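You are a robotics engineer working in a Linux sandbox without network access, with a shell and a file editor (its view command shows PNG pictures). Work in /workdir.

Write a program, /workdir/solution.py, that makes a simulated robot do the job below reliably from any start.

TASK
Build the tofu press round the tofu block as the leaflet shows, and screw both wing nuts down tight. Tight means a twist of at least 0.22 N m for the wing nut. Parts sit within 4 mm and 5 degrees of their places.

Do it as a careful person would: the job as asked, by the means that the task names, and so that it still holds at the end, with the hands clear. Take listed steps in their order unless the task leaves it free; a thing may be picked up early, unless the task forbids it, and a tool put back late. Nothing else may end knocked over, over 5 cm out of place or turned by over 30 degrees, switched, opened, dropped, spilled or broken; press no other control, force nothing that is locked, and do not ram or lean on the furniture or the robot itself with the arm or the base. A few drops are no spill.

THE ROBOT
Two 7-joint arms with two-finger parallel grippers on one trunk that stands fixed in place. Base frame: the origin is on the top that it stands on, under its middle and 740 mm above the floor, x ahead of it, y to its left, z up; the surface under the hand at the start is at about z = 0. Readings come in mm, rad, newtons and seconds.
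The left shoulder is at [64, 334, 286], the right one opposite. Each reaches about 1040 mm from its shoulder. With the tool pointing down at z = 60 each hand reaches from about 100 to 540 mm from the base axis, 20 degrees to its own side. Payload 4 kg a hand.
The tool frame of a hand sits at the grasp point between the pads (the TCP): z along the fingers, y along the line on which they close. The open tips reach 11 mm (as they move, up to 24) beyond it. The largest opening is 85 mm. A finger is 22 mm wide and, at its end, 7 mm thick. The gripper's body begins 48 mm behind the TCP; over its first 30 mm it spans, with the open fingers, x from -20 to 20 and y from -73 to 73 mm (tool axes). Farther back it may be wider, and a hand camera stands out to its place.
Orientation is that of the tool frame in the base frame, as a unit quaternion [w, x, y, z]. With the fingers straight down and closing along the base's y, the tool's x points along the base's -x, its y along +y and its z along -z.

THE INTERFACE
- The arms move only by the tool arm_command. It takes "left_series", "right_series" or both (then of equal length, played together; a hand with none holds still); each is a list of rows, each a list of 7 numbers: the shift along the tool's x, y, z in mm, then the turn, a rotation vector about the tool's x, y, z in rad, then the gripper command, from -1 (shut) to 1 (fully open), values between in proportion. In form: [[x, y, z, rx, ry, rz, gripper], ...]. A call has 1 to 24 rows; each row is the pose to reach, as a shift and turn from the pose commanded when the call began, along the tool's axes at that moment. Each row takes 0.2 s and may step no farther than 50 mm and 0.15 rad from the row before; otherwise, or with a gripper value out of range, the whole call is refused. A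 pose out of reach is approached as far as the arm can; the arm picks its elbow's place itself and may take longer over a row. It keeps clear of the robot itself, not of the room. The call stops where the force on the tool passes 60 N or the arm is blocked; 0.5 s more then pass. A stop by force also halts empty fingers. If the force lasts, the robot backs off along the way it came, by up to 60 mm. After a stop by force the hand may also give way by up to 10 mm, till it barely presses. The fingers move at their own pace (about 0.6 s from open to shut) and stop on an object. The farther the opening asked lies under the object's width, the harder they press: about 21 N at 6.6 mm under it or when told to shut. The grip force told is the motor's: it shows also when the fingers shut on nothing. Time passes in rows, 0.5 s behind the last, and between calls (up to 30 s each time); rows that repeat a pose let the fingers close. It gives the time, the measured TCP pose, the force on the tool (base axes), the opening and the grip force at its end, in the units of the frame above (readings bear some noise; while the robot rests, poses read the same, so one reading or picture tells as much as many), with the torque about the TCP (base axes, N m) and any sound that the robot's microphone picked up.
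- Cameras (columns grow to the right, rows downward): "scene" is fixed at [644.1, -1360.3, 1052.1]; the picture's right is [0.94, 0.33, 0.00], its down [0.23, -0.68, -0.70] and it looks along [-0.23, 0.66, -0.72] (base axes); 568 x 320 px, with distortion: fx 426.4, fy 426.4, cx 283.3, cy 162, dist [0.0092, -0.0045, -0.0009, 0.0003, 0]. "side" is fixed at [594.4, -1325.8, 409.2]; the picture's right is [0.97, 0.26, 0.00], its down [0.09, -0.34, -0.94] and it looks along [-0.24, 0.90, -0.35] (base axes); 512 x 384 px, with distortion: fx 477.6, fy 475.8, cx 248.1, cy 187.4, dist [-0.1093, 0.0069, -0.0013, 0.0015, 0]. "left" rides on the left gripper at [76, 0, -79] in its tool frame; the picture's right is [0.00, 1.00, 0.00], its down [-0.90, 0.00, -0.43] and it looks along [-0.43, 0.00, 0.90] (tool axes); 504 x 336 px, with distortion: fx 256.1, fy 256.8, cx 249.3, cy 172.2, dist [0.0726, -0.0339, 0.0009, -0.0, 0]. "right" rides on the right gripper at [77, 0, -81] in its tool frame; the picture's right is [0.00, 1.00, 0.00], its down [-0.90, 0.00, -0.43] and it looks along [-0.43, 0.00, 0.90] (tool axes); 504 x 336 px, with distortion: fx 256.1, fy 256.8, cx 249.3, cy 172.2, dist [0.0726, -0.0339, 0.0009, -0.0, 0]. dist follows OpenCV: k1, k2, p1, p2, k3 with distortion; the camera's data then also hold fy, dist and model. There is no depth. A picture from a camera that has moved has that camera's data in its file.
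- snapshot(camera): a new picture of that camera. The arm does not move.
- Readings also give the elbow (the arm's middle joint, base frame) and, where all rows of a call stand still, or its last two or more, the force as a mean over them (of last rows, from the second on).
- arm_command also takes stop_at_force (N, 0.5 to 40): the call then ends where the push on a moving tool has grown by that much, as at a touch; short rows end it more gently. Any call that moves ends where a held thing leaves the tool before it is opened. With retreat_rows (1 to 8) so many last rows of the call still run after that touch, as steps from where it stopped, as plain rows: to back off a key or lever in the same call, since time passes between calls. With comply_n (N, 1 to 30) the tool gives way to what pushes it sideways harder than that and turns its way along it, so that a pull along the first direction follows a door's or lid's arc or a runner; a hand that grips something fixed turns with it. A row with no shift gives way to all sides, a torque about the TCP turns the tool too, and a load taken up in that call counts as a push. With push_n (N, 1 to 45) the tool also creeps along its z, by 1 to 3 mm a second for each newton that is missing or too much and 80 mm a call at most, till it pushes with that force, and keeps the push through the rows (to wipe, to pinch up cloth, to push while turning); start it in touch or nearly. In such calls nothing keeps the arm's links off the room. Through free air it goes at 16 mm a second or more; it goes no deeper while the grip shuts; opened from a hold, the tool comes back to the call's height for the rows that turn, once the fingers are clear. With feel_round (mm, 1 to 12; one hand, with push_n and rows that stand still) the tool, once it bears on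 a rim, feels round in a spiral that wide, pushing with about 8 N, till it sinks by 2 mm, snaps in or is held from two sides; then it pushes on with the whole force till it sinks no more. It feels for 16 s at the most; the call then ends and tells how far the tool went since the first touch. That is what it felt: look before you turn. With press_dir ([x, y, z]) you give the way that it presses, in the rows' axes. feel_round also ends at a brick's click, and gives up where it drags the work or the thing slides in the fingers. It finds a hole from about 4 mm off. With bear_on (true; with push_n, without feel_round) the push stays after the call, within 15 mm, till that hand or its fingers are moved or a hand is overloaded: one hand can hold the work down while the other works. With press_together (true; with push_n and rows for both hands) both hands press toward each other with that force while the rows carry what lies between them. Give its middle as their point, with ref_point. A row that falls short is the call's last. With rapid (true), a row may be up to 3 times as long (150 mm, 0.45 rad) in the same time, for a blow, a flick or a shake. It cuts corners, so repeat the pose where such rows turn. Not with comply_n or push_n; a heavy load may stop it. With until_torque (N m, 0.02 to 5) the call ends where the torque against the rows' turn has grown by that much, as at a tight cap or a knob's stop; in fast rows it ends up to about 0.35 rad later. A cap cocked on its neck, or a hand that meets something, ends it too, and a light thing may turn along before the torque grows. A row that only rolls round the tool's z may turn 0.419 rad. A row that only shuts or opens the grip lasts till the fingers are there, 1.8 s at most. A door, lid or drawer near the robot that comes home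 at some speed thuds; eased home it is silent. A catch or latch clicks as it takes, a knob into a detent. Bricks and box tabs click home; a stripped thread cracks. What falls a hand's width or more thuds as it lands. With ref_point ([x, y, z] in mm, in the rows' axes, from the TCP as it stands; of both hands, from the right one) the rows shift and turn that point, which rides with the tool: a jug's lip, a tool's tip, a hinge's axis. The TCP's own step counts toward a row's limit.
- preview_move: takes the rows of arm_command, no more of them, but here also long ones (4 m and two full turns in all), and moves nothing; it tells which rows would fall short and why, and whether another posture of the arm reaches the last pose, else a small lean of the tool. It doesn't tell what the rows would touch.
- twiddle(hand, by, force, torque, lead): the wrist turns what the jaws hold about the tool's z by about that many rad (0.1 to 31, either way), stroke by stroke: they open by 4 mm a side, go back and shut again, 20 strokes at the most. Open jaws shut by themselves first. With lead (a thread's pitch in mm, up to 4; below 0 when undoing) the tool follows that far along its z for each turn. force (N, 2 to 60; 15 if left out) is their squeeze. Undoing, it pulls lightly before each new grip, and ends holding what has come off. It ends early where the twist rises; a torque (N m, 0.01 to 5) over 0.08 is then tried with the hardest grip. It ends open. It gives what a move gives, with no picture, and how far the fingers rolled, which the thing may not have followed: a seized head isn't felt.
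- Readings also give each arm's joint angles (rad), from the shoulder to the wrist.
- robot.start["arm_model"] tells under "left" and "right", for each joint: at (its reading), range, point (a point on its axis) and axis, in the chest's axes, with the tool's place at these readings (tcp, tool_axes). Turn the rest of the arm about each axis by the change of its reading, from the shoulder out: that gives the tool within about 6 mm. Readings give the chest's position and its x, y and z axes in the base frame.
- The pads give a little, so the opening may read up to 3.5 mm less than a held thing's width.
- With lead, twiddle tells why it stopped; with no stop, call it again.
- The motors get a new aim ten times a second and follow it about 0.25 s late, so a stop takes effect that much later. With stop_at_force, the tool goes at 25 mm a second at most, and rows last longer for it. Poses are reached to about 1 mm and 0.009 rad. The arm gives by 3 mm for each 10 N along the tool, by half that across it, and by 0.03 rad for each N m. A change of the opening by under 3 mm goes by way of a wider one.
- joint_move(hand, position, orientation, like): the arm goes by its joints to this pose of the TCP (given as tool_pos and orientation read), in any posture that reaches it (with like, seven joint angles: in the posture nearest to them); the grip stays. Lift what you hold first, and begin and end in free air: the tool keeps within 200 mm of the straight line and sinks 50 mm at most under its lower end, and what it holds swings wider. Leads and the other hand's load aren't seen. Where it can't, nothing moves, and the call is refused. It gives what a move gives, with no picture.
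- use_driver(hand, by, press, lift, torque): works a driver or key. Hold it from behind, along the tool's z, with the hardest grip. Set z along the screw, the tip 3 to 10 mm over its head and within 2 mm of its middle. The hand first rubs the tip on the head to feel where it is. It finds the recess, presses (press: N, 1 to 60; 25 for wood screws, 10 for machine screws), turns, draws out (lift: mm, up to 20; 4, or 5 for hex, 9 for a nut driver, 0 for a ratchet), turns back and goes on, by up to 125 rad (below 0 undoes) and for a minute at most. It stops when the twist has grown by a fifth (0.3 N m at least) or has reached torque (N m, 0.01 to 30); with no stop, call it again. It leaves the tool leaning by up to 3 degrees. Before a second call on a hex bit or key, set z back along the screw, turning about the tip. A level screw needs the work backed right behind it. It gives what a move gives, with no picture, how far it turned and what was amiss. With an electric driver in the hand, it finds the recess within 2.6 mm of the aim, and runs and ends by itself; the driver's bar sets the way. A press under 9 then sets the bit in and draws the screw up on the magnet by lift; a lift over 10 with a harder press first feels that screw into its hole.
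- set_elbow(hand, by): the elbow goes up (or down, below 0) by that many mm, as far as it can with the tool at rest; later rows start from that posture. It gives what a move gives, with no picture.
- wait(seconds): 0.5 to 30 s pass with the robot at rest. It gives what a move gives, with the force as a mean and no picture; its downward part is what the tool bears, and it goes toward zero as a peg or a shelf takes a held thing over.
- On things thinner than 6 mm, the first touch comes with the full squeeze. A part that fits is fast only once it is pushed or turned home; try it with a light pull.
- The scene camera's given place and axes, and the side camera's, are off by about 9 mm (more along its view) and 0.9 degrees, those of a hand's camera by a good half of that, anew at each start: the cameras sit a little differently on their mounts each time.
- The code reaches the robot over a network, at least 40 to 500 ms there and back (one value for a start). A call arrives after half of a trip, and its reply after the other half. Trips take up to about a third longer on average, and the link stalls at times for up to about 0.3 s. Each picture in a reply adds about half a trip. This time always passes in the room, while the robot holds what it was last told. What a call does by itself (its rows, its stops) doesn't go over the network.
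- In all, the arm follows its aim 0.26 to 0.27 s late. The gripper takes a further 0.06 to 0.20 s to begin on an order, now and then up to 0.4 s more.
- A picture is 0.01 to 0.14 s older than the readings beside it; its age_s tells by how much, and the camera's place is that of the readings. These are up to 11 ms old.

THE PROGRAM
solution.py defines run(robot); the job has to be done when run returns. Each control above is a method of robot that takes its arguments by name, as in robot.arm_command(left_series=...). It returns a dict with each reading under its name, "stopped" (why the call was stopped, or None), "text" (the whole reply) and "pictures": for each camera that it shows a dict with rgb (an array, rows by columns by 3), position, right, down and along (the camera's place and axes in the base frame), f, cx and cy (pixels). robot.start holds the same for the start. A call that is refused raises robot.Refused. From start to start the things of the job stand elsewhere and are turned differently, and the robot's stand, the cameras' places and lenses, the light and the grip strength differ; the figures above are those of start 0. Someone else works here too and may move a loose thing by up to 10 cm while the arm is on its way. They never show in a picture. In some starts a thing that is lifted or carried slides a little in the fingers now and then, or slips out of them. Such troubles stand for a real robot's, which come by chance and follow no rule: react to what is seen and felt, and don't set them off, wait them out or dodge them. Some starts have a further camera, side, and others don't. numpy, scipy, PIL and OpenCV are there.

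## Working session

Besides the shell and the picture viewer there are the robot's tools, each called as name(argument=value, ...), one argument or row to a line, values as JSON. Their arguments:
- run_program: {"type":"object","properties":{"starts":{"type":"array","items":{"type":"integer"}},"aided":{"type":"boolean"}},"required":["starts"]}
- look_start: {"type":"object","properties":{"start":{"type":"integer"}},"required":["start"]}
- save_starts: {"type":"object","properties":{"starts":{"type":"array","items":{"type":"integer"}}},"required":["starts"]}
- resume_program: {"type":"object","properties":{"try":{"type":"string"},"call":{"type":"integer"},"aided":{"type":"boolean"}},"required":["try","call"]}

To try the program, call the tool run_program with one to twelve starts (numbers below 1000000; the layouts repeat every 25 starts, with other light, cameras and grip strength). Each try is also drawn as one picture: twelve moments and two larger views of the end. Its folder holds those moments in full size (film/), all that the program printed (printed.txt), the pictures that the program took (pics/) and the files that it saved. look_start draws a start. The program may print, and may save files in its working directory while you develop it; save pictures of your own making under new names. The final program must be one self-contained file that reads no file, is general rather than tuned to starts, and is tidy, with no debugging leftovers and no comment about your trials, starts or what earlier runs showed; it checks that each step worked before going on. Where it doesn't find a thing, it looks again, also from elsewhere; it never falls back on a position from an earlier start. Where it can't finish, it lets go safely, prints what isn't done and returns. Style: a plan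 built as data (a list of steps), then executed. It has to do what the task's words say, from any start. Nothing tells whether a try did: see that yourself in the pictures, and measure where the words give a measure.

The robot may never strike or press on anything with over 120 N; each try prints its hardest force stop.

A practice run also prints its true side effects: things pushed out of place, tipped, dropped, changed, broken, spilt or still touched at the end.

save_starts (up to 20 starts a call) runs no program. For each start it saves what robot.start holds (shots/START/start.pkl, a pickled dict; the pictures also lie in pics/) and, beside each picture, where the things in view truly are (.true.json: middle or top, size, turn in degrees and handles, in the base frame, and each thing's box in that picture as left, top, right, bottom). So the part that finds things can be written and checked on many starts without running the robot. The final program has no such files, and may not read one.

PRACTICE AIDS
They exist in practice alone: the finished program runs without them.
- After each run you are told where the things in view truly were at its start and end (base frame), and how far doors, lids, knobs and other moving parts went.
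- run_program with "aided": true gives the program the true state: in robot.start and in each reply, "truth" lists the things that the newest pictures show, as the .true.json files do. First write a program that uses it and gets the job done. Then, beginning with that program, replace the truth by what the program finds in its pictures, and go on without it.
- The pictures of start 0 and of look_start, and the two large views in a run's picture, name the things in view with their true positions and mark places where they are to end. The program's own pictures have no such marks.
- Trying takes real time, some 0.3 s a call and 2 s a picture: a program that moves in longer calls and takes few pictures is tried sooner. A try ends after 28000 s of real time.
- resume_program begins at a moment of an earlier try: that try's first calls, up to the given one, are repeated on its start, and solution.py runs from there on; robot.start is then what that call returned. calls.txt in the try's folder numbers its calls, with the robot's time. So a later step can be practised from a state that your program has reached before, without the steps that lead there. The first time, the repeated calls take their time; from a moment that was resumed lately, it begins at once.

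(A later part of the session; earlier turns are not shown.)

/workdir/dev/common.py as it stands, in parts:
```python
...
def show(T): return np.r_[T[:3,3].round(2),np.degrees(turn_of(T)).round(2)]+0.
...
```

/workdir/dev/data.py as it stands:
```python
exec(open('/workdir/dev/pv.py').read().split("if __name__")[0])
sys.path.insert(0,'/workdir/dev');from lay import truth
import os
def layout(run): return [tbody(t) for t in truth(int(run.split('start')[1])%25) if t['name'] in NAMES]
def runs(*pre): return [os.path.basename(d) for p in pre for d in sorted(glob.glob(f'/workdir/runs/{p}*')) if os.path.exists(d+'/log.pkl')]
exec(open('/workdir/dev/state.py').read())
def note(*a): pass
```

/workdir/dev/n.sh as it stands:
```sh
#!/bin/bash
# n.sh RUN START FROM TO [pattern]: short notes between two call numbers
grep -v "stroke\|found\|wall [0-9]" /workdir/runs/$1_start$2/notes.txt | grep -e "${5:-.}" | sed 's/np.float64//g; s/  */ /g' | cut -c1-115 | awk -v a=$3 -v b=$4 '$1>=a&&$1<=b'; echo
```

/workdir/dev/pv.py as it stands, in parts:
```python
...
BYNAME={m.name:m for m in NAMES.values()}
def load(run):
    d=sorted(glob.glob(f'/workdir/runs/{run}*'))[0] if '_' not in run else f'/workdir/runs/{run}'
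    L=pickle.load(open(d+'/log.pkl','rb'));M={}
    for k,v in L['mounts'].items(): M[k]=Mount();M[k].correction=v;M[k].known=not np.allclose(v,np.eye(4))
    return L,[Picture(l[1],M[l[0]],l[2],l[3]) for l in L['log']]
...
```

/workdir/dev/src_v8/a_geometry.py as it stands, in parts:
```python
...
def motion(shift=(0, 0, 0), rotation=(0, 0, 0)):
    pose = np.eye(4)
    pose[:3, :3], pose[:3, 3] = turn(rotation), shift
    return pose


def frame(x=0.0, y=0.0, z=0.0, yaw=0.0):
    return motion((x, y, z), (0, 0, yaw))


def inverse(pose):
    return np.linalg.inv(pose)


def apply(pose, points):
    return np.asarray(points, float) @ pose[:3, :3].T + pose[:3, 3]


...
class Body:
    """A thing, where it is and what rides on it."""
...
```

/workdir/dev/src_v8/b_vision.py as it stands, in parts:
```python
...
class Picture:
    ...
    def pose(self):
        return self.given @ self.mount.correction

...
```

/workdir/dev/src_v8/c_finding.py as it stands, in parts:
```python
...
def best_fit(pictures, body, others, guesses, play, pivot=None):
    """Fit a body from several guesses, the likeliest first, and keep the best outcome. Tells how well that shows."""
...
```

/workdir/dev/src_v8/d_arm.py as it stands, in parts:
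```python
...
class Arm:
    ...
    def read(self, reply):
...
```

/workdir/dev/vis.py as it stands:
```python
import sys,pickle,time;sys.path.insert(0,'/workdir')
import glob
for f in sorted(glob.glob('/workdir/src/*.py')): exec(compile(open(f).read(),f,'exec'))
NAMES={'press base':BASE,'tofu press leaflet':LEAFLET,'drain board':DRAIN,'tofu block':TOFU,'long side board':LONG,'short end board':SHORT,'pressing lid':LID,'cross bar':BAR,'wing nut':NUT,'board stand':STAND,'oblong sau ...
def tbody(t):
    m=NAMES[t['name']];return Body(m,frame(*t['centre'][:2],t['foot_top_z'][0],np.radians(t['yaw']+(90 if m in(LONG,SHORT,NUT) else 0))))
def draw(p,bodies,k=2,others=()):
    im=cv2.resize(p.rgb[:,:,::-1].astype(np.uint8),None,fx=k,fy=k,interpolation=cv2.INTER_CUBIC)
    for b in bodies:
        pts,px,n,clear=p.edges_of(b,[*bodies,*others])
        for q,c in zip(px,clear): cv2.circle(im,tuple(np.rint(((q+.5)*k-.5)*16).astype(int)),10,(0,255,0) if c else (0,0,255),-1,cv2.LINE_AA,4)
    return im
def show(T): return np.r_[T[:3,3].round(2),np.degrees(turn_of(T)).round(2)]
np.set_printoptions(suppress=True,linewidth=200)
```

```bash
cd /workdir && for s in 602 610 612 620 621 622; do echo "== $s"; grep -B5 -A6 TROUBLE runs/034_start$s/notes.txt | sed 's/np.float64//g; s/  */ /g' | cut -c1-150; done
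```

```text
== 602
217 p43 set [ 0.34 0.08 -0.47] 1.0
217 p43 lay the lid on the tofu
232 p47 mount left [ 1.46 -2.74 4.5 -0.18 -0.43 0.4 ] [369.51 -99.03 0. 0. 0. -90.04] 0.813271951930826
235 p48 recognise pressing lid [-0.89 0.64 0. 0. 0. -0.22] [(0.93, 0.94)]
235 p48 grasp left 3.1 0 22
236 p48 TROUBLE the left arm has no free way
237 p48 lay the lid on the tofu
240 p49 recognise pressing lid [-0.13 -0.05 0. 0. 0. 0.04] [(0.92, 0.97)]
240 p49 grasp left 3.1 0 22
245 p50 near 0.98
247 p50 shut 22.1 [ 0. 0. -0.5]
248 p51 near 0.91
249 p51 TROUBLE the left arm has no free way
253 p51 lay the lid on the tofu
265 p54 follow board stand [-0.61 0.18 -0.02] 1.0
265 p54 NOTE fallen pressing lid [ 187.47 -336.93 -0.46] 0 2.26 0.91
271 p57 NOTE fallen pressing lid [ 187.44 -337.04 -0.49] 0 2.04 0.9
278 p58 recognise pressing lid [ 0.46 -0.04 0.5 0. 0. -179.87] [(0.92, 0.95)]
278 p58 grasp left 3.2 22 22
== 610
230 p49 set [-0.05 0.41 -0.65] 0.81
230 p49 slide the cross bar over the rods
233 p50 recognise cross bar [-0.08 0.16 0. 0. 0. 0.06] [(0.95, 1.0), (0.7, 0.6)]
233 p50 grasp right 2.1 22 30
238 p51 near 0.56
238 p51 TROUBLE the cross bar does not show under the hand
239 p51 slide the cross bar over the rods
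243 p52 recognise cross bar [74.61 0.71 0. 0. 0. 0. ] [(0.8, 1.0), (0.64, 0.45)]
243 p52 grasp right 0.2 0 30
248 p53 near 1.0
250 p53 shut 30.1 [0.3 0.1 0.9]
251 p54 near 0.99
== 612
381 p68 recognise wing nut [ 0.48 -0.11 0. 0. 0. -0.2 ] [(0.92, 0.96)]
381 p68 grasp left 7.2 15 18
386 p69 near 0.92
388 p69 shut 17.1 [0.7 0. 0.7]
389 p70 near 0.97
392 p70 TROUBLE the left arm refused a move: it found no way there; nothing moved
398 p72 slip [ 0.22 -0.09 -0.12 -0.03 0. -0.02] 0.89 0.89 17.1
401 p72 peck [-0.41 0.47 -0.12 -0.03 -0.02 0.14] [-0.3 0. 0.3] the force 
404 p72 put the second wing nut on its rod
411 p73 recognise wing nut [-1.47 0.45 0. 0. 0. -0.69] [(0.91, 0.96), (0.68, 0.11)]
411 p73 grasp right 8.6 37 18
415 p74 near 0.87
417 p74 shut 15.8 [-1. -0.2 0.5]
418 p75 near 0.48
419 p75 TROUBLE the fingers did not close properly on the wing nut
420 p75 put the second wing nut on its rod
430 p76 recognise wing nut [-0.39 0.28 0. 0. 0. -8.87] [(0.91, 0.96)]
430 p76 grasp left 10.0 15 18
435 p77 near 0.91
437 p77 shut 16.6 [ 1.1 -0.1 0.8]
438 p78 near 0.95
== 620
247 p53 peck [ 0.12 -0.09 -0.12 0.07 -0.04 -0.16] [0.4 0.4 0.3] the force
252 p54 follow press base [ 0.09 -0.31 0.22] 0.92
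252 p54 set [ 0.33 -0.01 -0.53] 0.94
252 p54 slide the cross bar over the rods
265 p58 mount left [-2.01 3.3 18.3 -0.28 -0.48 0.17] [ 367.03 -265.74 0. 0. 0. -45.88] 0.5154149984497378
265 p58 TROUBLE the pictures of the left camera do not agree
266 p58 slide the cross bar over the rods
274 p59 recognise cross bar [-0.13 0.13 0. 0. 0. -0.04] [(0.87, 1.0), (0.65, 0.45), (0.63, 0.47)]
274 p59 grasp right 1.9 15 30
279 p60 near 0.13
279 p60 TROUBLE the cross bar does not show under the hand
280 p60 slide the cross bar over the rods
295 p64 mount left [-3.68 -0.53 16.59 -0.56 -0.03 -0.43] [ 367.07 -268.9 0. 0. 0. -45.09] 0.8729932738136723
298 p65 recognise cross bar [-81.25 42.46 0. 0. 0. 0.11] [(0.54, 1.0), (0.5, 0.54), (0.44, 0.43)]
298 p65 grasp left 0.2 0 30
303 p66 near 0.99
305 p66 shut 30.0 [-0.1 0.4 0.2]
== 621
112 p26 pushed [-2.89 1.16 12.94 -9.12 3.59 0.27] [-0.2 0.6 4.6] 
117 p28 slip [0. 0. 0. 0. 0. 0.] 0.48 0.62 12.0
117 p28 follow press base [ 0.1 -0.54 -0.05] 0.94
119 p28 in [-2.87 2.03 12.57 -8.91 3.25 0.44] [1.1 0.9 0.8] : the forc
120 p28 pushed [-2.41 2.09 12.32 -9.06 3.31 0.4 ] [-0.4 -0.1 5.1] 
121 p28 TROUBLE the long side board does not go in
128 p30 slip [-0.13 -0.07 0.01 -0.03 0.02 -0.02] 0.53 0.64 12.0
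132 p30 !! stopped in row 3 (right hand): the held thing left the tool; the commanded pose is now the measured one [] [-0.1 0.9 0.1]
132 p30 stand the far long board in its groove
140 p33 follow board stand [-0.66 -0.02 0.12] 0.85
140 p33 NOTE fallen long side board [ 578.64 -253.96 5.61] 1 1.53 0.86
146 p36 NOTE fallen long side board [ 578.26 -254.39 5.34] 1 1.59 0.9
== 622
273 p59 set [-1.7 1.08 -0.22] 0.95
273 p59 put the first wing nut on its rod
280 p60 recognise wing nut [-0.47 0.34 0. 0. 0. -0.21] [(0.94, 0.88)]
280 p60 grasp right 0.1 0 46
285 p61 near 0.0
285 p61 TROUBLE the wing nut does not show under the hand
286 p61 put the first wing nut on its rod
295 p62 recognise wing nut [-69.19 61.98 0. 0. 0. -8.87] [(0.8, 0.97)]
295 p62 grasp left 0.6 7 46
300 p63 near 0.95
302 p63 shut 45.9 [1. 0.3 1.9]
303 p64 near 0.72
```

```bash
cd /workdir && dev/n.sh 034 621 0 200 | cut -c1-170; sed -n 1,30p dev/mv.py
```

```text
0 p-1 find the parts
21 p7 mount right [-1.16 1.46 2.45 -0.06 -0.14 0.08] [ 367.35 -128.11 0. 0. 0. -45.01] 0.9646325186028131
21 p7 set the drain board on the dowels
24 p8 recognise drain board [ 0.35 0.06 0. 0. 0. -0.1 ] [(0.89, 1.0)]
24 p8 grasp right 2.0 7 57
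29 p9 near 1.0
31 p9 shut 57.0 [-0.2 0. 0.9]
32 p10 near 0.99
40 p12 slip [ 0.23 -0.58 0.4 0.02 -0.09 -0.06] 0.99 0.99 57.0
40 p12 follow press base [-0.3 0.52 0.03] 0.95
45 p12 peck [-0.32 0.19 0.59 -0.08 -0.13 -0.19] [0. 0.4 1. ] the force
51 p13 follow press base [ 0.4 -0.43 -0.03] 1.0
51 p13 set [-0.54 0.58 -0.14] 1.0
51 p13 lay the tofu on the drain board
55 p14 recognise tofu block [ 0. -0.39 0. 0. 0. -0.18] [(0.99, 0.92)]
55 p14 grasp right 2.5 0 52
60 p15 near 0.96
62 p15 shut 51.9 [-0.5 -0.3 0.5]
63 p16 near 0.83
71 p18 slip [-0.53 0.6 1.29 0. 0.05 0.01] 0.69 0.88 51.9
71 p18 follow press base [-0.08 0.21 -0.02] 0.94
75 p18 peck [ 0.04 -0.31 1.29 0.15 0.07 0.12] [ 0.6 0.3 -2. ] the force
81 p19 follow press base [ 0.02 -0.1 0.01] 1.0
81 p19 set [ 0.27 -0.87 -0.06] 0.95
81 p19 stand the far long board in its groove
85 p20 follow board stand [-0.17 0.26 -0.07] 0.88
85 p20 recognise long side board False []
85 p20 grasp right 2.3 0 12
90 p21 near 0.92
92 p21 shut 12.0 [-0.4 -0.3 0.5]
93 p22 near 0.84
101 p24 slip [ 1.48 0.25 -4.89 0.01 -1.23 -0.04] 0.6 0.84 12.0
101 p24 follow press base [-0.22 0.42 -0.01] 0.98
103 p24 in [ 3.03 1.07 4.19 0.27 -0.02 -0.09] [ 0.6 -2.1 5.4] 
104 p24 pushed [ 3.03 1.07 4.19 0.27 -0.02 -0.09] [ 0.6 -2.1 6.6] 
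109 p26 slip [ 0.39 0.02 0.22 0.01 -0.19 -0.09] 0.52 0.6 12.0
109 p26 follow press base [-0.04 -0.19 -0.04] 0.95
111 p26 in [-3.02 1.27 13.08 -8.86 3.57 0.16] [0.5 0.6 0.6] : the forc
112 p26 pushed [-2.89 1.16 12.94 -9.12 3.59 0.27] [-0.2 0.6 4.6] 
117 p28 slip [0. 0. 0. 0. 0. 0.] 0.48 0.62 12.0
117 p28 follow press base [ 0.1 -0.54 -0.05] 0.94
119 p28 in [-2.87 2.03 12.57 -8.91 3.25 0.44] [1.1 0.9 0.8] : the forc
120 p28 pushed [-2.41 2.09 12.32 -9.06 3.31 0.4 ] [-0.4 -0.1 5.1] 
121 p28 TROUBLE the long side board does not go in
128 p30 slip [-0.13 -0.07 0.01 -0.03 0.02 -0.02] 0.53 0.64 12.0
132 p30 !! stopped in row 3 (right hand): the held thing left the tool; the commanded pose is now the measured one 
132 p30 stand the far long board in its groove
140 p33 follow board stand [-0.66 -0.02 0.12] 0.85
140 p33 NOTE fallen long side board [ 578.64 -253.96 5.61] 1 1.53 0.86
146 p36 NOTE fallen long side board [ 578.26 -254.39 5.34] 1 1.59 0.9
149 p37 recognise long side board False []
149 p37 grasp right 2.3 0 12
154 p38 near 0.98
156 p38 shut 12.0 [ 0.1 -0.5 0.2]
157 p39 near 0.9
165 p41 slip [ 0.39 0.21 0.45 -0.07 -0.24 -0.02] 0.87 0.87 12.0
165 p41 follow press base [0.17 0.48 0.09] 0.84
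167 p41 in [-0.48 -0.59 1.1 -0.07 -0.13 0.08] [-0.9 0.8 -1. ] 
168 p41 pushed [-0.28 -0.87 -0.38 -0.12 -0.03 0.08] [-1.5 -0.2 7.1] 
174 p42 follow press base [-0.29 -0.1 0.06] 0.95
174 p42 set [-0.65 -0.49 -0.05] 0.91
174 p42 stand the near long board in its groove
178 p43 follow board stand [-0.11 0.32 0.09] 0.92
178 p43 recognise long side board False []
178 p43 grasp right 2.3 0 12
183 p44 near 0.91
185 p44 shut 12.1 [0.4 0.8 1.1]
186 p45 near 0.83
194 p47 slip [-0.16 -0.27 0.08 -0.03 -0.01 0.07] 0.81 0.84 12.1
194 p47 follow press base [0.27 0. 0.1 ] 0.84
196 p47 in [ 0.9 0.23 0.78 0.01 -0.01 -0.24] [-1.9 0.6 1.3] 
197 p47 pushed [ 0.78 1.06 0.27 0.16 -0.07 -0.09] [-1.6 1.3 5.5] 

# mv.py run:pic[+-] ... : overlays from several runs -> pics/z.png
exec(open('/workdir/dev/data.py').read())
ims=[]
for a in sys.argv[1:]:
    r,s,p=a.split(':');L,P=load(f'{r}_start{s}');i=int(p.rstrip('+-'))%len(P)
    B=[] if p[-1]=='-' else [Body(BYNAME[n],q) for n,q in L['log'][min(i+('+' in p),len(P)-1)][5]]
    im=draw(P[i],B,1);cv2.putText(im,f'{s}:{i}',(5,20),0,.6,(0,255,255));ims.append(im)
c=min(3,len(ims))
while len(ims)%c: ims.append(ims[0]*0)
cv2.imwrite('/workdir/pics/z.png',np.vstack([np.hstack(ims[i:i+c]) for i in range(0,len(ims),c)]))
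```

```bash
cd /workdir && OMP_NUM_THREADS=1 python3 dev/mv.py 034:621:22+ 034:621:24+ 034:621:26+ 034:621:22- 034:621:24- 034:621:26- && cat src/b_vision.py
```

```text
# ---------------------------------------------------------------- pictures

ON_TABLE = (30, 30, 1e-3, 1e-6, 1e-6, 0.5)      # how freely a fit may shift and turn a body
MOUNT_PLAY = (8, 8, 8, 0.012, 0.012, 0.012)
UNSURE_VIEW = (30, 30, 8, 0.01, 0.01, 0.5)
TABLE_TONES = (-0.32, 0.02, 4.6)
LATTICE = np.array(list(product(np.linspace(0, 1, 9), np.linspace(0, 1, 5), np.linspace(0, 1, 17))))


class Mount:
    """The correction from a camera's given place to its true one."""

    def __init__(self):
        self.correction, self.known = np.eye(4), False


class Picture:
    """A camera's picture with its lens and place; for a hand camera also the tool's state."""

    def __init__(self, data, mount, tool=None, opening=None):
        self.mount, self.tool, self.opening = mount, tool, opening
        self.rgb = np.asarray(data["rgb"], np.float32)
        self.light = (self.rgb / 200) ** 2.2
        self.focal = np.array([data["f"], data.get("fy", data["f"])])
        self.centre = np.array([data["cx"], data["cy"]])
        self.lens = np.array(data.get("dist", np.zeros(5)), float)
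        self.given = camera_pose(data)

    @property
    def pose(self):
        return self.given @ self.mount.correction

    def project(self, points):
        """The pixels of points; those out of the lens's range come out far off the picture."""
        local = apply(inverse(self.pose), points)
        depth = np.maximum(local[..., 2], 1e-3)
        x, y = np.clip(local[..., 0] / depth, -2, 2), np.clip(local[..., 1] / depth, -2, 2)
        k1, k2, p1, p2, k3 = self.lens
        r = np.minimum(x * x + y * y, 1.7)
        gain = 1 + r * (k1 + r * (k2 + r * k3))
        bent = np.stack([x * gain + 2 * p1 * x * y + p2 * (r + 2 * x * x),
                         y * gain + 2 * p2 * x * y + p1 * (r + 2 * y * y)], -1)
        return bent * self.focal + self.centre

    def rays(self):
        """Per pixel, the direction in which it looks, in the camera's frame."""
        bent = (np.dstack(np.indices(self.rgb.shape[:2])[::-1]) - self.centre) / self.focal
        flat = cv2.undistortPoints(bent.reshape(-1, 1, 2), np.eye(3), self.lens).reshape(bent.shape)
        rays = np.dstack([flat, np.ones(flat.shape[:2])])
        return rays / norm(rays)[..., None]

    @cached_property
    def tones(self):
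        """Per pixel, against the table top: how much redder, how much yellower and how much brighter it is."""
        red, green, blue = np.log(cv2.GaussianBlur(self.rgb, (0, 0), 0.7) + 6).transpose(2, 0, 1)
        tones = np.dstack([red - green, green - blue, green])
        lit = tones[green > np.median(green) - 0.6]
        table = lit[lit[:, 0] < min(np.percentile(lit[:, 0], 4) + 0.1, -0.05)]
        return tones - np.float32(np.median(table, 0) if len(table) > 1000 else TABLE_TONES)

    @cached_property
    def tabletop(self):
        """Per pixel, from 0 to 1, how much it looks like the bare table."""
        return np.clip(1.5 - 5 * self.tones[..., 0], 0, 1)

    def covered(self, pose, boxes, grow=0.0):
        """A mask of the pixels that boxes cover."""
        mask = np.zeros(self.rgb.shape[:2], np.uint8)
        for box in boxes:
            pixels = self.project(apply(pose, box[:3] - grow + LATTICE * (box[3:] - box[:3] + 2 * grow)))
            pixels = pixels[(np.abs(pixels - self.centre) < self.focal * (1.25, 0.95)).all(1)]
            if len(pixels):
                cv2.fillConvexPoly(mask, cv2.convexHull(np.rint(8 * pixels).astype(np.int32)), 1, shift=3)
        return mask

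    @cached_property
    def unblocked(self):
        """A mask of the pixels that the hand's own fingers leave free."""
        mask = np.pad(np.ones(np.subtract(self.rgb.shape[:2], 8), np.uint8), 4)
        if self.tool is not None:
            fingers = [box for box in finger_boxes(round(self.opening)) if box[5] > -55]
            mask &= 1 - self.covered(self.tool, fingers, 0.5 if self.mount.known else 9.0)
        return mask

    def edges_of(self, body, others):
        """The body's edge samples that show clear of each other, with their pixels and normals."""
        edges, eye = body.shape.edges, self.pose[:3, 3]
        points = apply(body.pose, edges[:, :3])
        pixels = self.project(points)
        along = self.project(apply(body.pose, edges[:, :3] + edges[:, 3:])) - pixels
        scale = norm(along) + 1e-9
        keep = (sample(self.unblocked, pixels, cv2.INTER_NEAREST) > 0) & (scale * norm(points - eye) > 60)
        for other in {body, *others}:
            if other.model is not LEAFLET or other is not body:
                keep[keep] = ~hidden(points[keep], eye, other.pose, other.shape.boxes, -0.45 if other is body else -0.1)
        edges, pixels, scale, along = edges[keep], pixels[keep], scale[keep], (along / scale[:, None])[keep]
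        normals = along[:, ::-1] * (1, -1)
        across = np.abs(normals @ pixels.T - (normals * pixels).sum(1)[:, None])
        beside = np.abs(along @ pixels.T - (along * pixels).sum(1)[:, None])
        offset = edges[:, None, :3] - edges[None, :, :3]
        distinct = norm(np.cross(offset, edges[:, None, 3:])) > 2.5
        twins = (across < 2.2) & (beside < 1 + 0.6 * EDGE_SPACING * scale[:, None]) & (np.abs(along @ along.T) > 0.97)
        return edges[:, :3], pixels, normals, ~(twins & distinct).any(1)

    def contrast(self, pixels, normals, offsets):
        """How steeply the light changes at offsets along the normals, and how strong that looks there."""
        centres = pixels[:, None] + normals[:, None] * offsets[:, None]
        step, side = 0.75 * normals[:, None], normals[:, None, ::-1] * (1, -1)
        ahead, behind = (sum(sample(self.light, points + k * side, cv2.INTER_CUBIC) for k in (-1, 0, 1)) / 3
                         for points in (centres + step, centres - step))
        steepness = norm(ahead - behind)
        return steepness, 64 * steepness / np.maximum((ahead + behind).mean(2) / 2, 0.0063) ** 0.77

    def slopes(self, pose, points, normals):
        """How far edge pixels move along their normals as a frame that carries them, and as the camera, moves."""
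        relative, points = inverse(self.pose) @ pose, apply(inverse(pose), points)
        local = apply(relative, points)
        pull = normals * self.focal / local[:, 2:]
        pull = np.column_stack([pull, -(pull * local[:, :2]).sum(1) / local[:, 2]])
        own = pull @ relative[:3, :3]
        return np.hstack([own, np.cross(points, own)]), -np.hstack([pull, np.cross(local, pull)])

    def nearest_edges(self, pixels, normals, reach):
        """For each pixel the offset of the likeliest edge within reach, and whether there is one."""
        offsets = np.arange(-reach - 0.25, reach + 0.3, 0.25)
        steepness, strength = self.contrast(pixels, normals, offsets)
        before, middle, after = steepness[:, :-2], steepness[:, 1:-1], steepness[:, 2:]
        merit = strength[:, 1:-1] * ((middle > before) & (middle >= after)) * np.exp(-(offsets[1:-1] / reach) ** 2)
        best = np.arange(len(pixels)), merit.argmax(1)
        fine = 0.125 * (before - after)[best] / np.minimum((before - 2 * middle + after)[best], -1e-9)
        return offsets[1:-1][best[1]] + np.clip(fine, -0.25, 0.25), merit[best] > 7


def camera_pose(data):
    axes = np.column_stack([data["right"], data["down"], data["along"]])
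    return motion(data["position"], turn_of(axes))


def sample(image, pixels, method=cv2.INTER_LINEAR):
    shape = pixels.shape[:-1] + image.shape[2:]
    if pixels.size == 0:
        return np.zeros(shape, image.dtype)
    grid = pixels.reshape(len(pixels), -1, 2).astype(np.float32)
    return cv2.remap(image, grid, None, method).reshape(shape)


def sightings(pictures, body, others):
    """For each picture, the edges that it should show of a body and its load; the points in the base frame."""
    for picture, part in product(pictures, [body, *body.load]):
        points, *rest = picture.edges_of(part, [body, *body.load, *others])
        if len(points):
            yield picture, apply(part.pose, points), *rest


def snap(pictures, body, others, reach, swing):
    """Shift and turn a body on the table to where its edges show best."""
    origin = levelled(body.pose)
    shifts = np.linspace(-reach, reach, 21)
    moves = np.array(list(product(shifts, shifts, np.linspace(-swing, swing, 13))), np.float32)
    offsets = np.arange(-40, 40.1)
    merit = np.zeros(len(moves))
    for picture, points, pixels, normals, _ in sightings(pictures, body, others):
        slopes = picture.slopes(origin, points, normals)[0][:, (0, 1, 5)].astype(np.float32)
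        spread = max(0.5, 0.05 * reach * np.median(norm(slopes[:, :2])))
        strength = cv2.GaussianBlur(np.minimum(picture.contrast(pixels, normals, offsets)[1], 45), (9, 1), spread)
        filled = sum(picture.covered(other.pose, other.model.boxes) for other in {body, *body.load, *others})
        ahead, behind = (sample(filled, pixels + way * normals, cv2.INTER_NEAREST) > 0 for way in (3, -3))
        bare = sample(picture.tabletop - 0.5, pixels[:, None] + normals[:, None] * offsets[:, None])
        border = cv2.filter2D(bare, -1, np.sign(np.arange(-10, 11.0))[None])
        strength += 4 * border * (1.0 * behind - ahead)[:, None]
        strength = cv2.resize(strength, (243, len(points)), interpolation=cv2.INTER_CUBIC)
        index = np.clip(3 * slopes @ moves.T + 121.5, 0, 242).astype(np.intp)
        merit += np.take_along_axis(strength, index, 1).sum(0)
    if merit.any():
        x, y, yaw = moves[np.argmax(merit * (1 - 0.02 * norm(moves / (reach, reach, swing))))]
        body.move(origin @ frame(x, y, 0, yaw) @ inverse(origin) @ body.pose)


def fit(pictures, bodies, others, play=ON_TABLE, pivot=None, mount=None, reaches=(3, 2, 1.5)):
    """Refine the poses of bodies, and a camera's mount if given, from the edges in pictures.

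    `play` is how far each body may be off in the six ways to move about `pivot`, a frame within its own
    that is level unless given.
    """
    pivots = [inverse(body.pose) @ levelled(body.pose) if pivot is None else pivot for body in bodies]
    stiffness = 1 / np.array(list(play) * len(bodies) + list(MOUNT_PLAY)) ** 2
    moved = np.zeros(len(stiffness))
    for reach in reaches:
        rows, misses, trust = [], [], []
        for index, body in enumerate(bodies):
            for picture, points, pixels, normals, clear in sightings(pictures, body, [*bodies, *others]):
                offsets, found = picture.nearest_edges(pixels, normals, reach)
                of_body, of_camera = picture.slopes(body.pose @ pivots[index], points, normals)
                row = np.zeros((len(points), len(moved)))
                row[:, 6 * index:6 * index + 6] = of_body
                row[:, -6:] = of_camera * (picture.mount is mount)
                rows.append(row)
                misses.append(offsets)
                trust.append(found * np.where(clear, 1, 0.1))
        if not rows:
            return
        rows, misses, trust, step = np.vstack(rows), np.concatenate(misses), np.concatenate(trust), 0 * moved
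        for scale in np.geomspace(reach, max(0.3, reach / 6), 8):
            weighted = rows.T * trust / (1 + ((misses - rows @ step) / scale) ** 2)
            step = np.linalg.solve(weighted @ rows + np.diag(stiffness), weighted @ misses - stiffness * moved)
        moved += step
        for body, pivot, move in zip(bodies, pivots, step.reshape(-1, 6)):
            body.move(body.pose @ pivot @ motion(move[:3], move[3:]) @ inverse(pivot))
        if mount is not None:
            mount.correction = mount.correction @ motion(step[-6:-3], step[-3:])


def support(pictures, body, others):
    """The share of a body's visible edges that show where they should, long and cross edges counting alike."""
    hits, totals = np.zeros(2), np.zeros(2)
    for picture, points, pixels, normals, clear in sightings(pictures, body, others):
        offsets, found = picture.nearest_edges(pixels, normals, 3.0)
        slack = 0.6 + 0.3 * picture.focal[0] / norm(points - picture.pose[:3, 3])
        crosswise = np.abs(normals @ np.linalg.eigh(normals.T @ normals)[1][:, 1]) < 0.6
        hits += np.bincount(crosswise, found & (np.abs(offsets) < slack + ~clear), 2)
        totals += np.bincount(crosswise, minlength=2)
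    weights = np.minimum(totals, 0.15 * totals.sum())
    return weights @ (hits / np.maximum(totals, 8)) / max(weights.sum(), 1)


def calibrate(pictures, bodies, others):
    """Find a camera's mount from its pictures of the same bodies, led by the first of them."""
    mount, lead, start = pictures[0].mount, bodies[0], bodies[0].pose
    seen = []
    for picture in pictures:
        snap([picture], lead, others, 30, 0.08)
        fit([picture], [lead], others, UNSURE_VIEW, reaches=(5, 4, 3, 2))
        marks, pixels, *_ = picture.edges_of(lead, others)
        if len(marks) > 150 and support([picture], lead, others) > 0.5:
            seen.append((picture, marks[::8], pixels[::8]))
        lead.move(start)
    if not seen:
        raise Trouble(f"no picture shows the {lead.model.name} clearly")

    def misses(values):
        mount.correction = motion(values[:3], values[3:6])
        lead.move(start @ frame(*values[6:8], 0, values[8]))
        offsets = np.vstack([picture.project(apply(lead.pose, marks)) - pixels for picture, marks, pixels in seen])
        return np.append(0.3 * offsets, values[:6] / MOUNT_PLAY)

    misses(least_squares(misses, np.zeros(9), x_scale=(*MOUNT_PLAY, 8, 8, 0.02), loss="soft_l1").x)
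    mount.known = True
    for body in bodies[1:]:
        snap(pictures, body, others, 20, 0.1)
    fit(pictures, bodies, others, mount=mount, reaches=(3, 2, 1.5, 1.5))
```

View /workdir/pics/z.png

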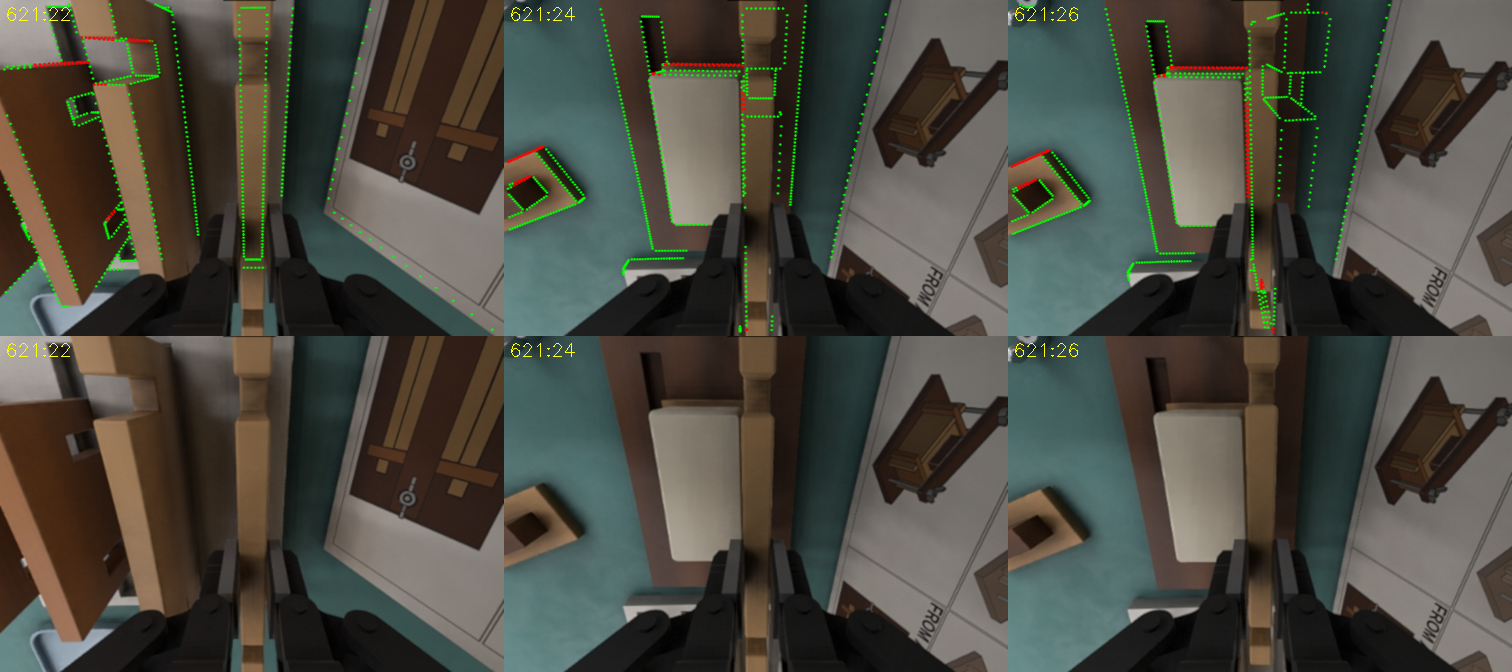

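```bash
cd /workdir && sed -n 1,25p dev/pv.py | cut -c1-260; cat > dev/t18.py <<'EOF'
# in-hand pose with free play: t18.py 034:621:24 ...
exec(open('/workdir/dev/data.py').read())
for a in sys.argv[1:]:
    r,s,p=a.split(':');L,P=load(f'{r}_start{s}');i=int(p);l=L['log'][i];m=BYNAME[l[6][0]];aside,pic=P[i-1],P[i]
    aside.given,aside.tool=pic.given,pic.tool;tool=l[2];exp=tool@l[6][1]
    pads=frame(*apply(tool,(0,0,12)),np.arctan2(-tool[0,1],tool[1,1]));out=[]
    for pitch,slide,x in product((0,-.04,.04,-.1,.1),(-3,0,3,6,10),(0,-3,3,-6,6)):
        b=Body(m,exp);g=pads@motion((x,0,-slide),(0,pitch,0))@inverse(pads)@exp
        sc=best_fit([aside,pic],b,[],[g],(2,.3,3,.002,.03,.002),inverse(exp)@pads);out.append((sc,show(inverse(pads)@b.pose@inverse(exp)@pads),show(inverse(exp)@b.pose)))
    for o in sorted(out,key=lambda o:-o[0])[:4]: print(a,round(o[0],2),o[1],o[2])
EOF
OMP_NUM_THREADS=1 python3 dev/t18.py 034:621:24 034:621:26 034:621:28 034:621:30; grep -c "does not go in" runs/02[78]_*/notes.txt runs/029*/notes.txt runs/034*/notes.txt | grep -v ':0'; cat runs/02[789]_*/notes.txt runs/034*/notes.txt | grep ' slip ' | awk '{print $(NF-1)}' | sort | uniq -c | head -30
```

```text
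# usage: pv.py run i j k ...   (i+ : draw the model as known at the next picture; i- : no overlay)
exec(open('/workdir/dev/vis.py').read())
BYNAME={m.name:m for m in NAMES.values()}
def load(run):
    d=sorted(glob.glob(f'/workdir/runs/{run}*'))[0] if '_' not in run else f'/workdir/runs/{run}'
    L=pickle.load(open(d+'/log.pkl','rb'));M={}
    for k,v in L['mounts'].items(): M[k]=Mount();M[k].correction=v;M[k].known=not np.allclose(v,np.eye(4))
    return L,[Picture(l[1],M[l[0]],l[2],l[3]) for l in L['log']]
if __name__=='__main__':
    L,P=load(sys.argv[1]);ims=[];n=len(sys.argv)-2;k=2 if n==1 else 1.4 if n<=4 else 1;c=min(n,2) if n<=4 else 3
    for a in sys.argv[2:]:
        i=int(a.strip('+-t'))
        B=[] if '-' in a else [tbody(t) for t in L['log'][i][4] if t['name'] in NAMES] if 't' in a else [Body(BYNAME[n],p) for n,p in L['log'][min(i+('+' in a),len(P)-1)][5] if n in BYNAME]
        im=draw(P[i],B,k);cv2.putText(im,a,(5,20),0,.6,(0,255,255));ims.append(im)
    while len(ims)%c: ims.append(ims[0]*0)
    cv2.imwrite('/workdir/pics/z.png',np.vstack([np.hstack(ims[i:i+c]) for i in range(0,len(ims),c)]))
034:621:24 0.89 [-0.42  0.23 -4.54  0.01 -1.33 -0.03] [ 1.26  0.25 -4.74  0.01 -1.33 -0.03]
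034:621:24 0.89 [-0.42  0.23 -4.49  0.01 -1.27 -0.03] [ 1.18  0.25 -4.67  0.01 -1.27 -0.03]
034:621:24 0.89 [-0.63  0.23 -4.6   0.01 -1.57 -0.03] [ 1.35  0.24 -4.82  0.01 -1.57 -0.02]
034:621:24 0.88 [-0.81  0.22 -4.96  0.01 -2.11 -0.04] [ 1.84  0.23 -5.25  0.01 -2.11 -0.04]
034:621:26 0.92 [-4.16 -0.33 -9.07  0.05 -2.61 -0.14] [-0.69 -0.25 -9.49  0.06 -2.61 -0.14]
034:621:26 0.91 [-4.12 -0.34 -8.98  0.05 -2.49 -0.14] [-0.81 -0.26 -9.39  0.06 -2.49 -0.14]
034:621:26 0.91 [-4.09 -0.34 -8.88  0.05 -2.35 -0.14] [-0.95 -0.26 -9.27  0.06 -2.35 -0.14]
034:621:26 0.91 [-4.1  -0.34 -8.92  0.05 -2.4  -0.14] [-0.9  -0.26 -9.31  0.05 -2.4  -0.14]
034:621:28 0.92 [-4.05 -1.93 -7.51  0.01 -1.24  0.14] [-1.96 -0.68 -8.16  0.01 -1.25 -0.06]
034:621:28 0.92 [-4.03 -1.9  -7.31  0.01 -1.06  0.13] [-2.17 -0.69 -7.93  0.01 -1.07 -0.04]
034:621:28 0.92 [-4.02 -1.9  -7.28  0.01 -1.03  0.12] [-2.21 -0.69 -7.9   0.01 -1.04 -0.04]
034:621:28 0.92 [-4.03 -1.89 -7.31  0.01 -1.05  0.14] [-2.19 -0.67 -7.92  0.02 -1.05 -0.03]
034:621:30 0.89 [ -3.67  -0.42 -10.8   -0.01  -2.96   0.03] [  0.02  -0.48 -11.16  -0.01  -2.96   0.04]
034:621:30 0.88 [ -3.62  -0.42 -10.67  -0.01  -2.81   0.03] [ -0.13  -0.49 -11.01  -0.01  -2.81   0.04]
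034:621:30 0.88 [ -3.58  -0.42 -10.4   -0.02  -2.53   0.03] [ -0.43  -0.49 -10.71  -0.01  -2.53   0.04]
034:621:30 0.88 [ -3.61  -0.42 -10.55  -0.01  -2.69   0.03] [ -0.26  -0.49 -10.88  -0.01  -2.69   0.04]
runs/029_start330/notes.txt:2
runs/034_start621/notes.txt:1
      1 0.57
      1 0.58
      1 0.59
      1 0.6
      1 0.62
      1 0.64
      1 0.66
      1 0.67
      1 0.69
      1 0.7
      1 0.74
      1 0.76
      1 0.77
      1 0.78
      4 0.79
      6 0.8
      3 0.81
      7 0.82
     11 0.83
     21 0.84
     27 0.85
     26 0.86
     19 0.87
     34 0.88
     32 0.89
     38 0.9
     23 0.91
     28 0.92
     18 0.93
     28 0.94
```

```bash
cd /workdir && for f in runs/02[789]_*/notes.txt runs/034*/notes.txt; do grep ' slip ' $f | awk -v f=$f '$(NF-1)<0.785{print f, $0}' | sed 's/runs\///; s/\/notes.txt//; s/  */ /g'; done; grep -n "def best_fit" -A22 src/c_finding.py
```

```text
027_start409 108 p28 slip [ 0.36 -0.5 -0.09 0.02 0.05 -0.08] 0.6 0.67 53.7
027_start410 189 p42 slip [-0.28 -0.76 0.33 -0.01 -0.01 -0.07] 0.65 0.76 11.9
027_start412 450 p85 slip [0. 0. 0. 0. 0. 0.] 0.42 0.58 15.7
029_start330 40 p12 slip [ 0.22 -0.5 0.34 0. 0.11 0.05] 0.56 0.59 52.5
029_start330 196 p47 slip [-0.22 0.55 -0.22 0.02 -0.11 -0.15] 0.6 0.77 12.0
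034_start608 281 p66 slip [ 0.43 0.27 -0.01 0.02 -0.05 0.05] 0.74 0.74 21.9
034_start609 106 p30 slip [-0.06 -0.62 0.06 -0.04 0.03 0.04] 0.6 0.7 57.7
034_start609 166 p41 slip [-0.03 -0.45 0.16 0.02 -0.03 0. ] 0.65 0.69 54.1
034_start610 189 p42 slip [-0.48 -0.15 0.31 0.03 0.24 -0.02] 0.74 0.78 11.8
034_start620 87 p23 slip [ 0.56 0.35 -0.3 0.01 -0.6 -0.03] 0.48 0.66 52.2
034_start620 315 p69 slip [0. 0. 0. 0. 0. 0.] 0.18 0.57 29.9
034_start621 109 p26 slip [ 0.39 0.02 0.22 0.01 -0.19 -0.09] 0.52 0.6 12.0
034_start621 117 p28 slip [0. 0. 0. 0. 0. 0.] 0.48 0.62 12.0
034_start621 128 p30 slip [-0.13 -0.07 0.01 -0.03 0.02 -0.02] 0.53 0.64 12.0
130:def best_fit(pictures, body, others, guesses, play, pivot=None):
131-    """Fit a body from several guesses, the likeliest first, and keep the best outcome. Tells how well that shows."""
132-    outcomes = []
133-    for guess in guesses:
134-        body.move(guess)
135-        fit(pictures, [body], others, play, pivot, reaches=(5, 3, 2, 1.5))
136-        outcomes.append((support(pictures, body, others) - 0.03 * bool(outcomes), body.pose))
137-        if outcomes[-1][0] > 0.95:
138-            break
139-    seen, pose = max(outcomes, key=lambda outcome: outcome[0])
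140-    body.move(pose)
141-    return seen
142-
143-
144-# ------------------------------------------------------------ fallen parts
145-
146-STUFFS = {DRAIN: PALE_WOOD, TOFU: CURD, LONG: PALE_WOOD, SHORT: RED_WOOD, LID: ANY_WOOD, BAR: DARK_WOOD,
147-          NUT_ALL_ROUND: METAL}
148-HEADINGS = 12           # classes that the edges in a picture are sorted into
149-ANY_WAY = (8, 8, 8, 0.15, 0.15, 0.15)
150-
151-
152-@lru_cache(None)
```

```bash
cd /workdir && sed -i 's/\[:4\]: print/[:2]: print/' dev/t18.py; OMP_NUM_THREADS=1 python3 dev/t18.py 027:409:28 027:410:42 027:412:85 029:330:12 029:330:47 034:608:66 034:609:30 034:609:41 034:610:42 034:620:23 034:620:69; dev/n.sh 034 620 296 335 | cut -c1-150;  dev/n.sh 034 620 50 135 | cut -c1-150; OMP_NUM_THREADS=1 python3 dev/mv.py 034:620:67- 034:620:69 034:620:23 034:609:30 034:609:41 034:608:66
```

```text
027:409:28 0.75 [-1.02  0.58 -0.02 -0.01 -0.13 -0.06] [ 0.97 -0.58 -0.02  0.01  0.13 -0.06]
027:409:28 0.74 [-0.95  0.56  0.06 -0.02  0.15 -0.03] [ 1.01 -0.56  0.06  0.02 -0.15 -0.03]
027:410:42 0.91 [ 0.87  0.85 -1.07 -0.    1.84 -0.03] [ 1.35 -0.84 -1.44  0.   -1.84 -0.03]
027:410:42 0.91 [ 0.9   0.85 -1.11 -0.    1.84 -0.03] [ 1.32 -0.84 -1.48  0.   -1.84 -0.03]
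027:412:85 0.85 [ 0.15  0.1   3.46 -0.    5.65  0.  ] [-0.92 -1.67  3.42 -5.09  2.46 -0.  ]
027:412:85 0.84 [-2.59  0.08  4.15 -0.    6.14  0.  ] [-2.17 -4.3   4.12 -5.52  2.67 -0.  ]
029:330:12 0.62 [-0.51  0.54  0.86  0.01  0.14  0.09] [ 0.55 -0.54  0.87 -0.01 -0.14  0.09]
029:330:12 0.61 [-0.52  0.54  0.85  0.01  0.09  0.1 ] [ 0.54 -0.53  0.86 -0.01 -0.09  0.1 ]
029:330:47 0.82 [ 1.08  0.65 -7.93  0.04  6.61 -0.12] [-6.84  0.68 -9.02  0.04  6.61 -0.12]
029:330:47 0.8 [-0.52  0.77 -5.02  0.03  5.73 -0.1 ] [-7.39  0.8  -6.02  0.03  5.73 -0.1 ]
034:608:66 0.84 [-3.54  0.01  1.09 -0.01 -6.08  0.05] [ 0.09 -0.01  1.18  0.01  6.08  0.07]
034:608:66 0.84 [-3.59 -0.1   1.33 -0.   -6.16  0.04] [0.11 0.09 1.42 0.   6.16 0.06]
034:609:30 0.71 [ 0.48  0.65 -0.73  0.03 -1.28  0.02] [-0.83 -0.65 -0.73 -0.03  1.28  0.02]
034:609:30 0.71 [ 0.46  0.66 -0.66  0.04 -1.27  0.02] [-0.8  -0.67 -0.66 -0.04  1.27  0.02]
034:609:41 0.73 [ 0.35  1.19 -1.91 -0.03  0.64  0.  ] [-0.12 -1.18 -1.92  0.03 -0.64  0.  ]
034:609:41 0.72 [ 0.04  0.44  0.58 -0.    1.15  0.04] [ 0.38 -0.44  0.57  0.   -1.15  0.04]
034:610:42 0.91 [ 0.79  0.25  0.84 -0.04  0.31 -0.01] [-0.42 -0.2   0.77  0.04 -0.31 -0.01]
034:610:42 0.91 [ 0.8   0.24  0.82 -0.04  0.3  -0.  ] [-0.44 -0.19  0.75  0.04 -0.3  -0.  ]
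034:620:23 0.82 [ 1.94  0.09 -0.73 -0.01 -1.7   0.03] [ 2.54  0.1  -0.18 -0.01 -1.7   0.02]
034:620:23 0.82 [ 2.01  0.09 -0.77 -0.   -1.72  0.04] [ 2.62  0.1  -0.21 -0.   -1.72  0.03]
034:620:69 0.6 [-0.12 -0.49 -2.45 -0.    8.45 -0.03] [ 2.34  0.49 -2.31  0.   -8.45 -0.04]
034:620:69 0.6 [-3.06 -0.49 -2.03 -0.    8.46 -0.03] [ 5.27  0.5  -1.88  0.   -8.46 -0.04]
298 p65 recognise cross bar [-81.25 42.46 0. 0. 0. 0.11] [(0.54, 1.0), (0.5, 0.54), (0.44, 0.43)]
298 p65 grasp left 0.2 0 30
303 p66 near 0.99
305 p66 shut 30.0 [-0.1 0.4 0.2]
306 p67 near 1.0
315 p69 slip [0. 0. 0. 0. 0. 0.] 0.18 0.57 29.9
315 p69 follow press base [-0.46 0.31 -0.25] 0.68
317 p69 early [-1.26 -0.13 38.9 0.03 0.22 -0.05] [-0.9 0.4 -1.2] the force 
322 p71 slip [ 2.29 0.03 0.25 0.02 -10.04 -0.35] 0.25 0.87 29.9
322 p71 follow press base [ 0.29 -0.03 0.03] 0.93
327 p71 peck [ 3.47 0.25 0.88 0.06 -4.47 -0.16] [-1.4 3.9 -0.8] the force 
331 p72 follow press base [ 0.15 -0.31 0.18] 0.88
331 p72 set [ 2.04 0.51 -0.22] 0.96
331 p72 put the first wing nut on its rod
334 p73 recognise wing nut [ 0.15 -0.37 0. 0. 0. -0.76] [(0.92, 1.0)]
334 p73 grasp left 1.1 15 46

56 p17 slip [ 0.12 0.02 0.56 0. -0.07 0.01] 0.99 0.99 57.3
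56 p17 follow press base [-0.07 0.17 0.04] 1.0
61 p17 peck [-0.73 0.46 0.46 0.03 -0.19 -0.04] [ 0.3 -0.1 0.6] the force
67 p18 follow press base [-0.09 -0.08 -0.07] 0.99
67 p18 set [-0.84 0.15 0.13] 1.0
67 p18 lay the tofu on the drain board
71 p19 recognise tofu block [ 0.15 0.59 0. 0. 0. -0.17] [(0.94, 0.92)]
71 p19 grasp right 13.2 22 52
76 p20 near 0.94
78 p20 shut 52.2 [1.7 0.4 1.3]
79 p21 near 0.85
87 p23 slip [ 0.56 0.35 -0.3 0.01 -0.6 -0.03] 0.48 0.66 52.2
87 p23 follow press base [0.61 0.2 0.1 ] 0.98
91 p23 peck [ 0.53 0.4 -0.03 0.05 -0.02 -0.13] [ 1. -1.2 -1.3] the force
97 p24 follow press base [-0.36 -0.2 -0.11] 0.99
97 p24 set [-0.91 0.3 0.11] 0.85
97 p24 stand the far long board in its groove
101 p25 follow board stand [ 0.1 0.37 -0.03] 0.94
101 p25 recognise long side board False []
101 p25 grasp right 2.3 0 12
106 p26 near 0.94
108 p26 shut 11.7 [-0.5 0.1 1. ]
109 p27 near 0.94
117 p29 slip [-0.76 -0.35 0.02 0.03 0.11 -0.05] 0.9 0.9 11.7
117 p29 follow press base [-0.52 -0.15 0. ] 0.96
119 p29 in [ 0.64 1.31 1.45 -0.06 0.27 0. ] [-1.8 0.9 -0.3] 
120 p29 pushed [ 0.66 1.23 0.01 -0.07 0.02 -0.1 ] [-2.4 0.8 5. ] 
126 p30 follow press base [ 0.5 0.32 -0.05] 0.89
126 p30 set [0.53 0.27 0.01] 0.84
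126 p30 stand the near long board in its groove
130 p31 follow board stand [-0.17 -0.03 -0.02] 0.94
130 p31 recognise long side board False []
130 p31 grasp right 2.2 0 12
135 p32 near 0.95
```

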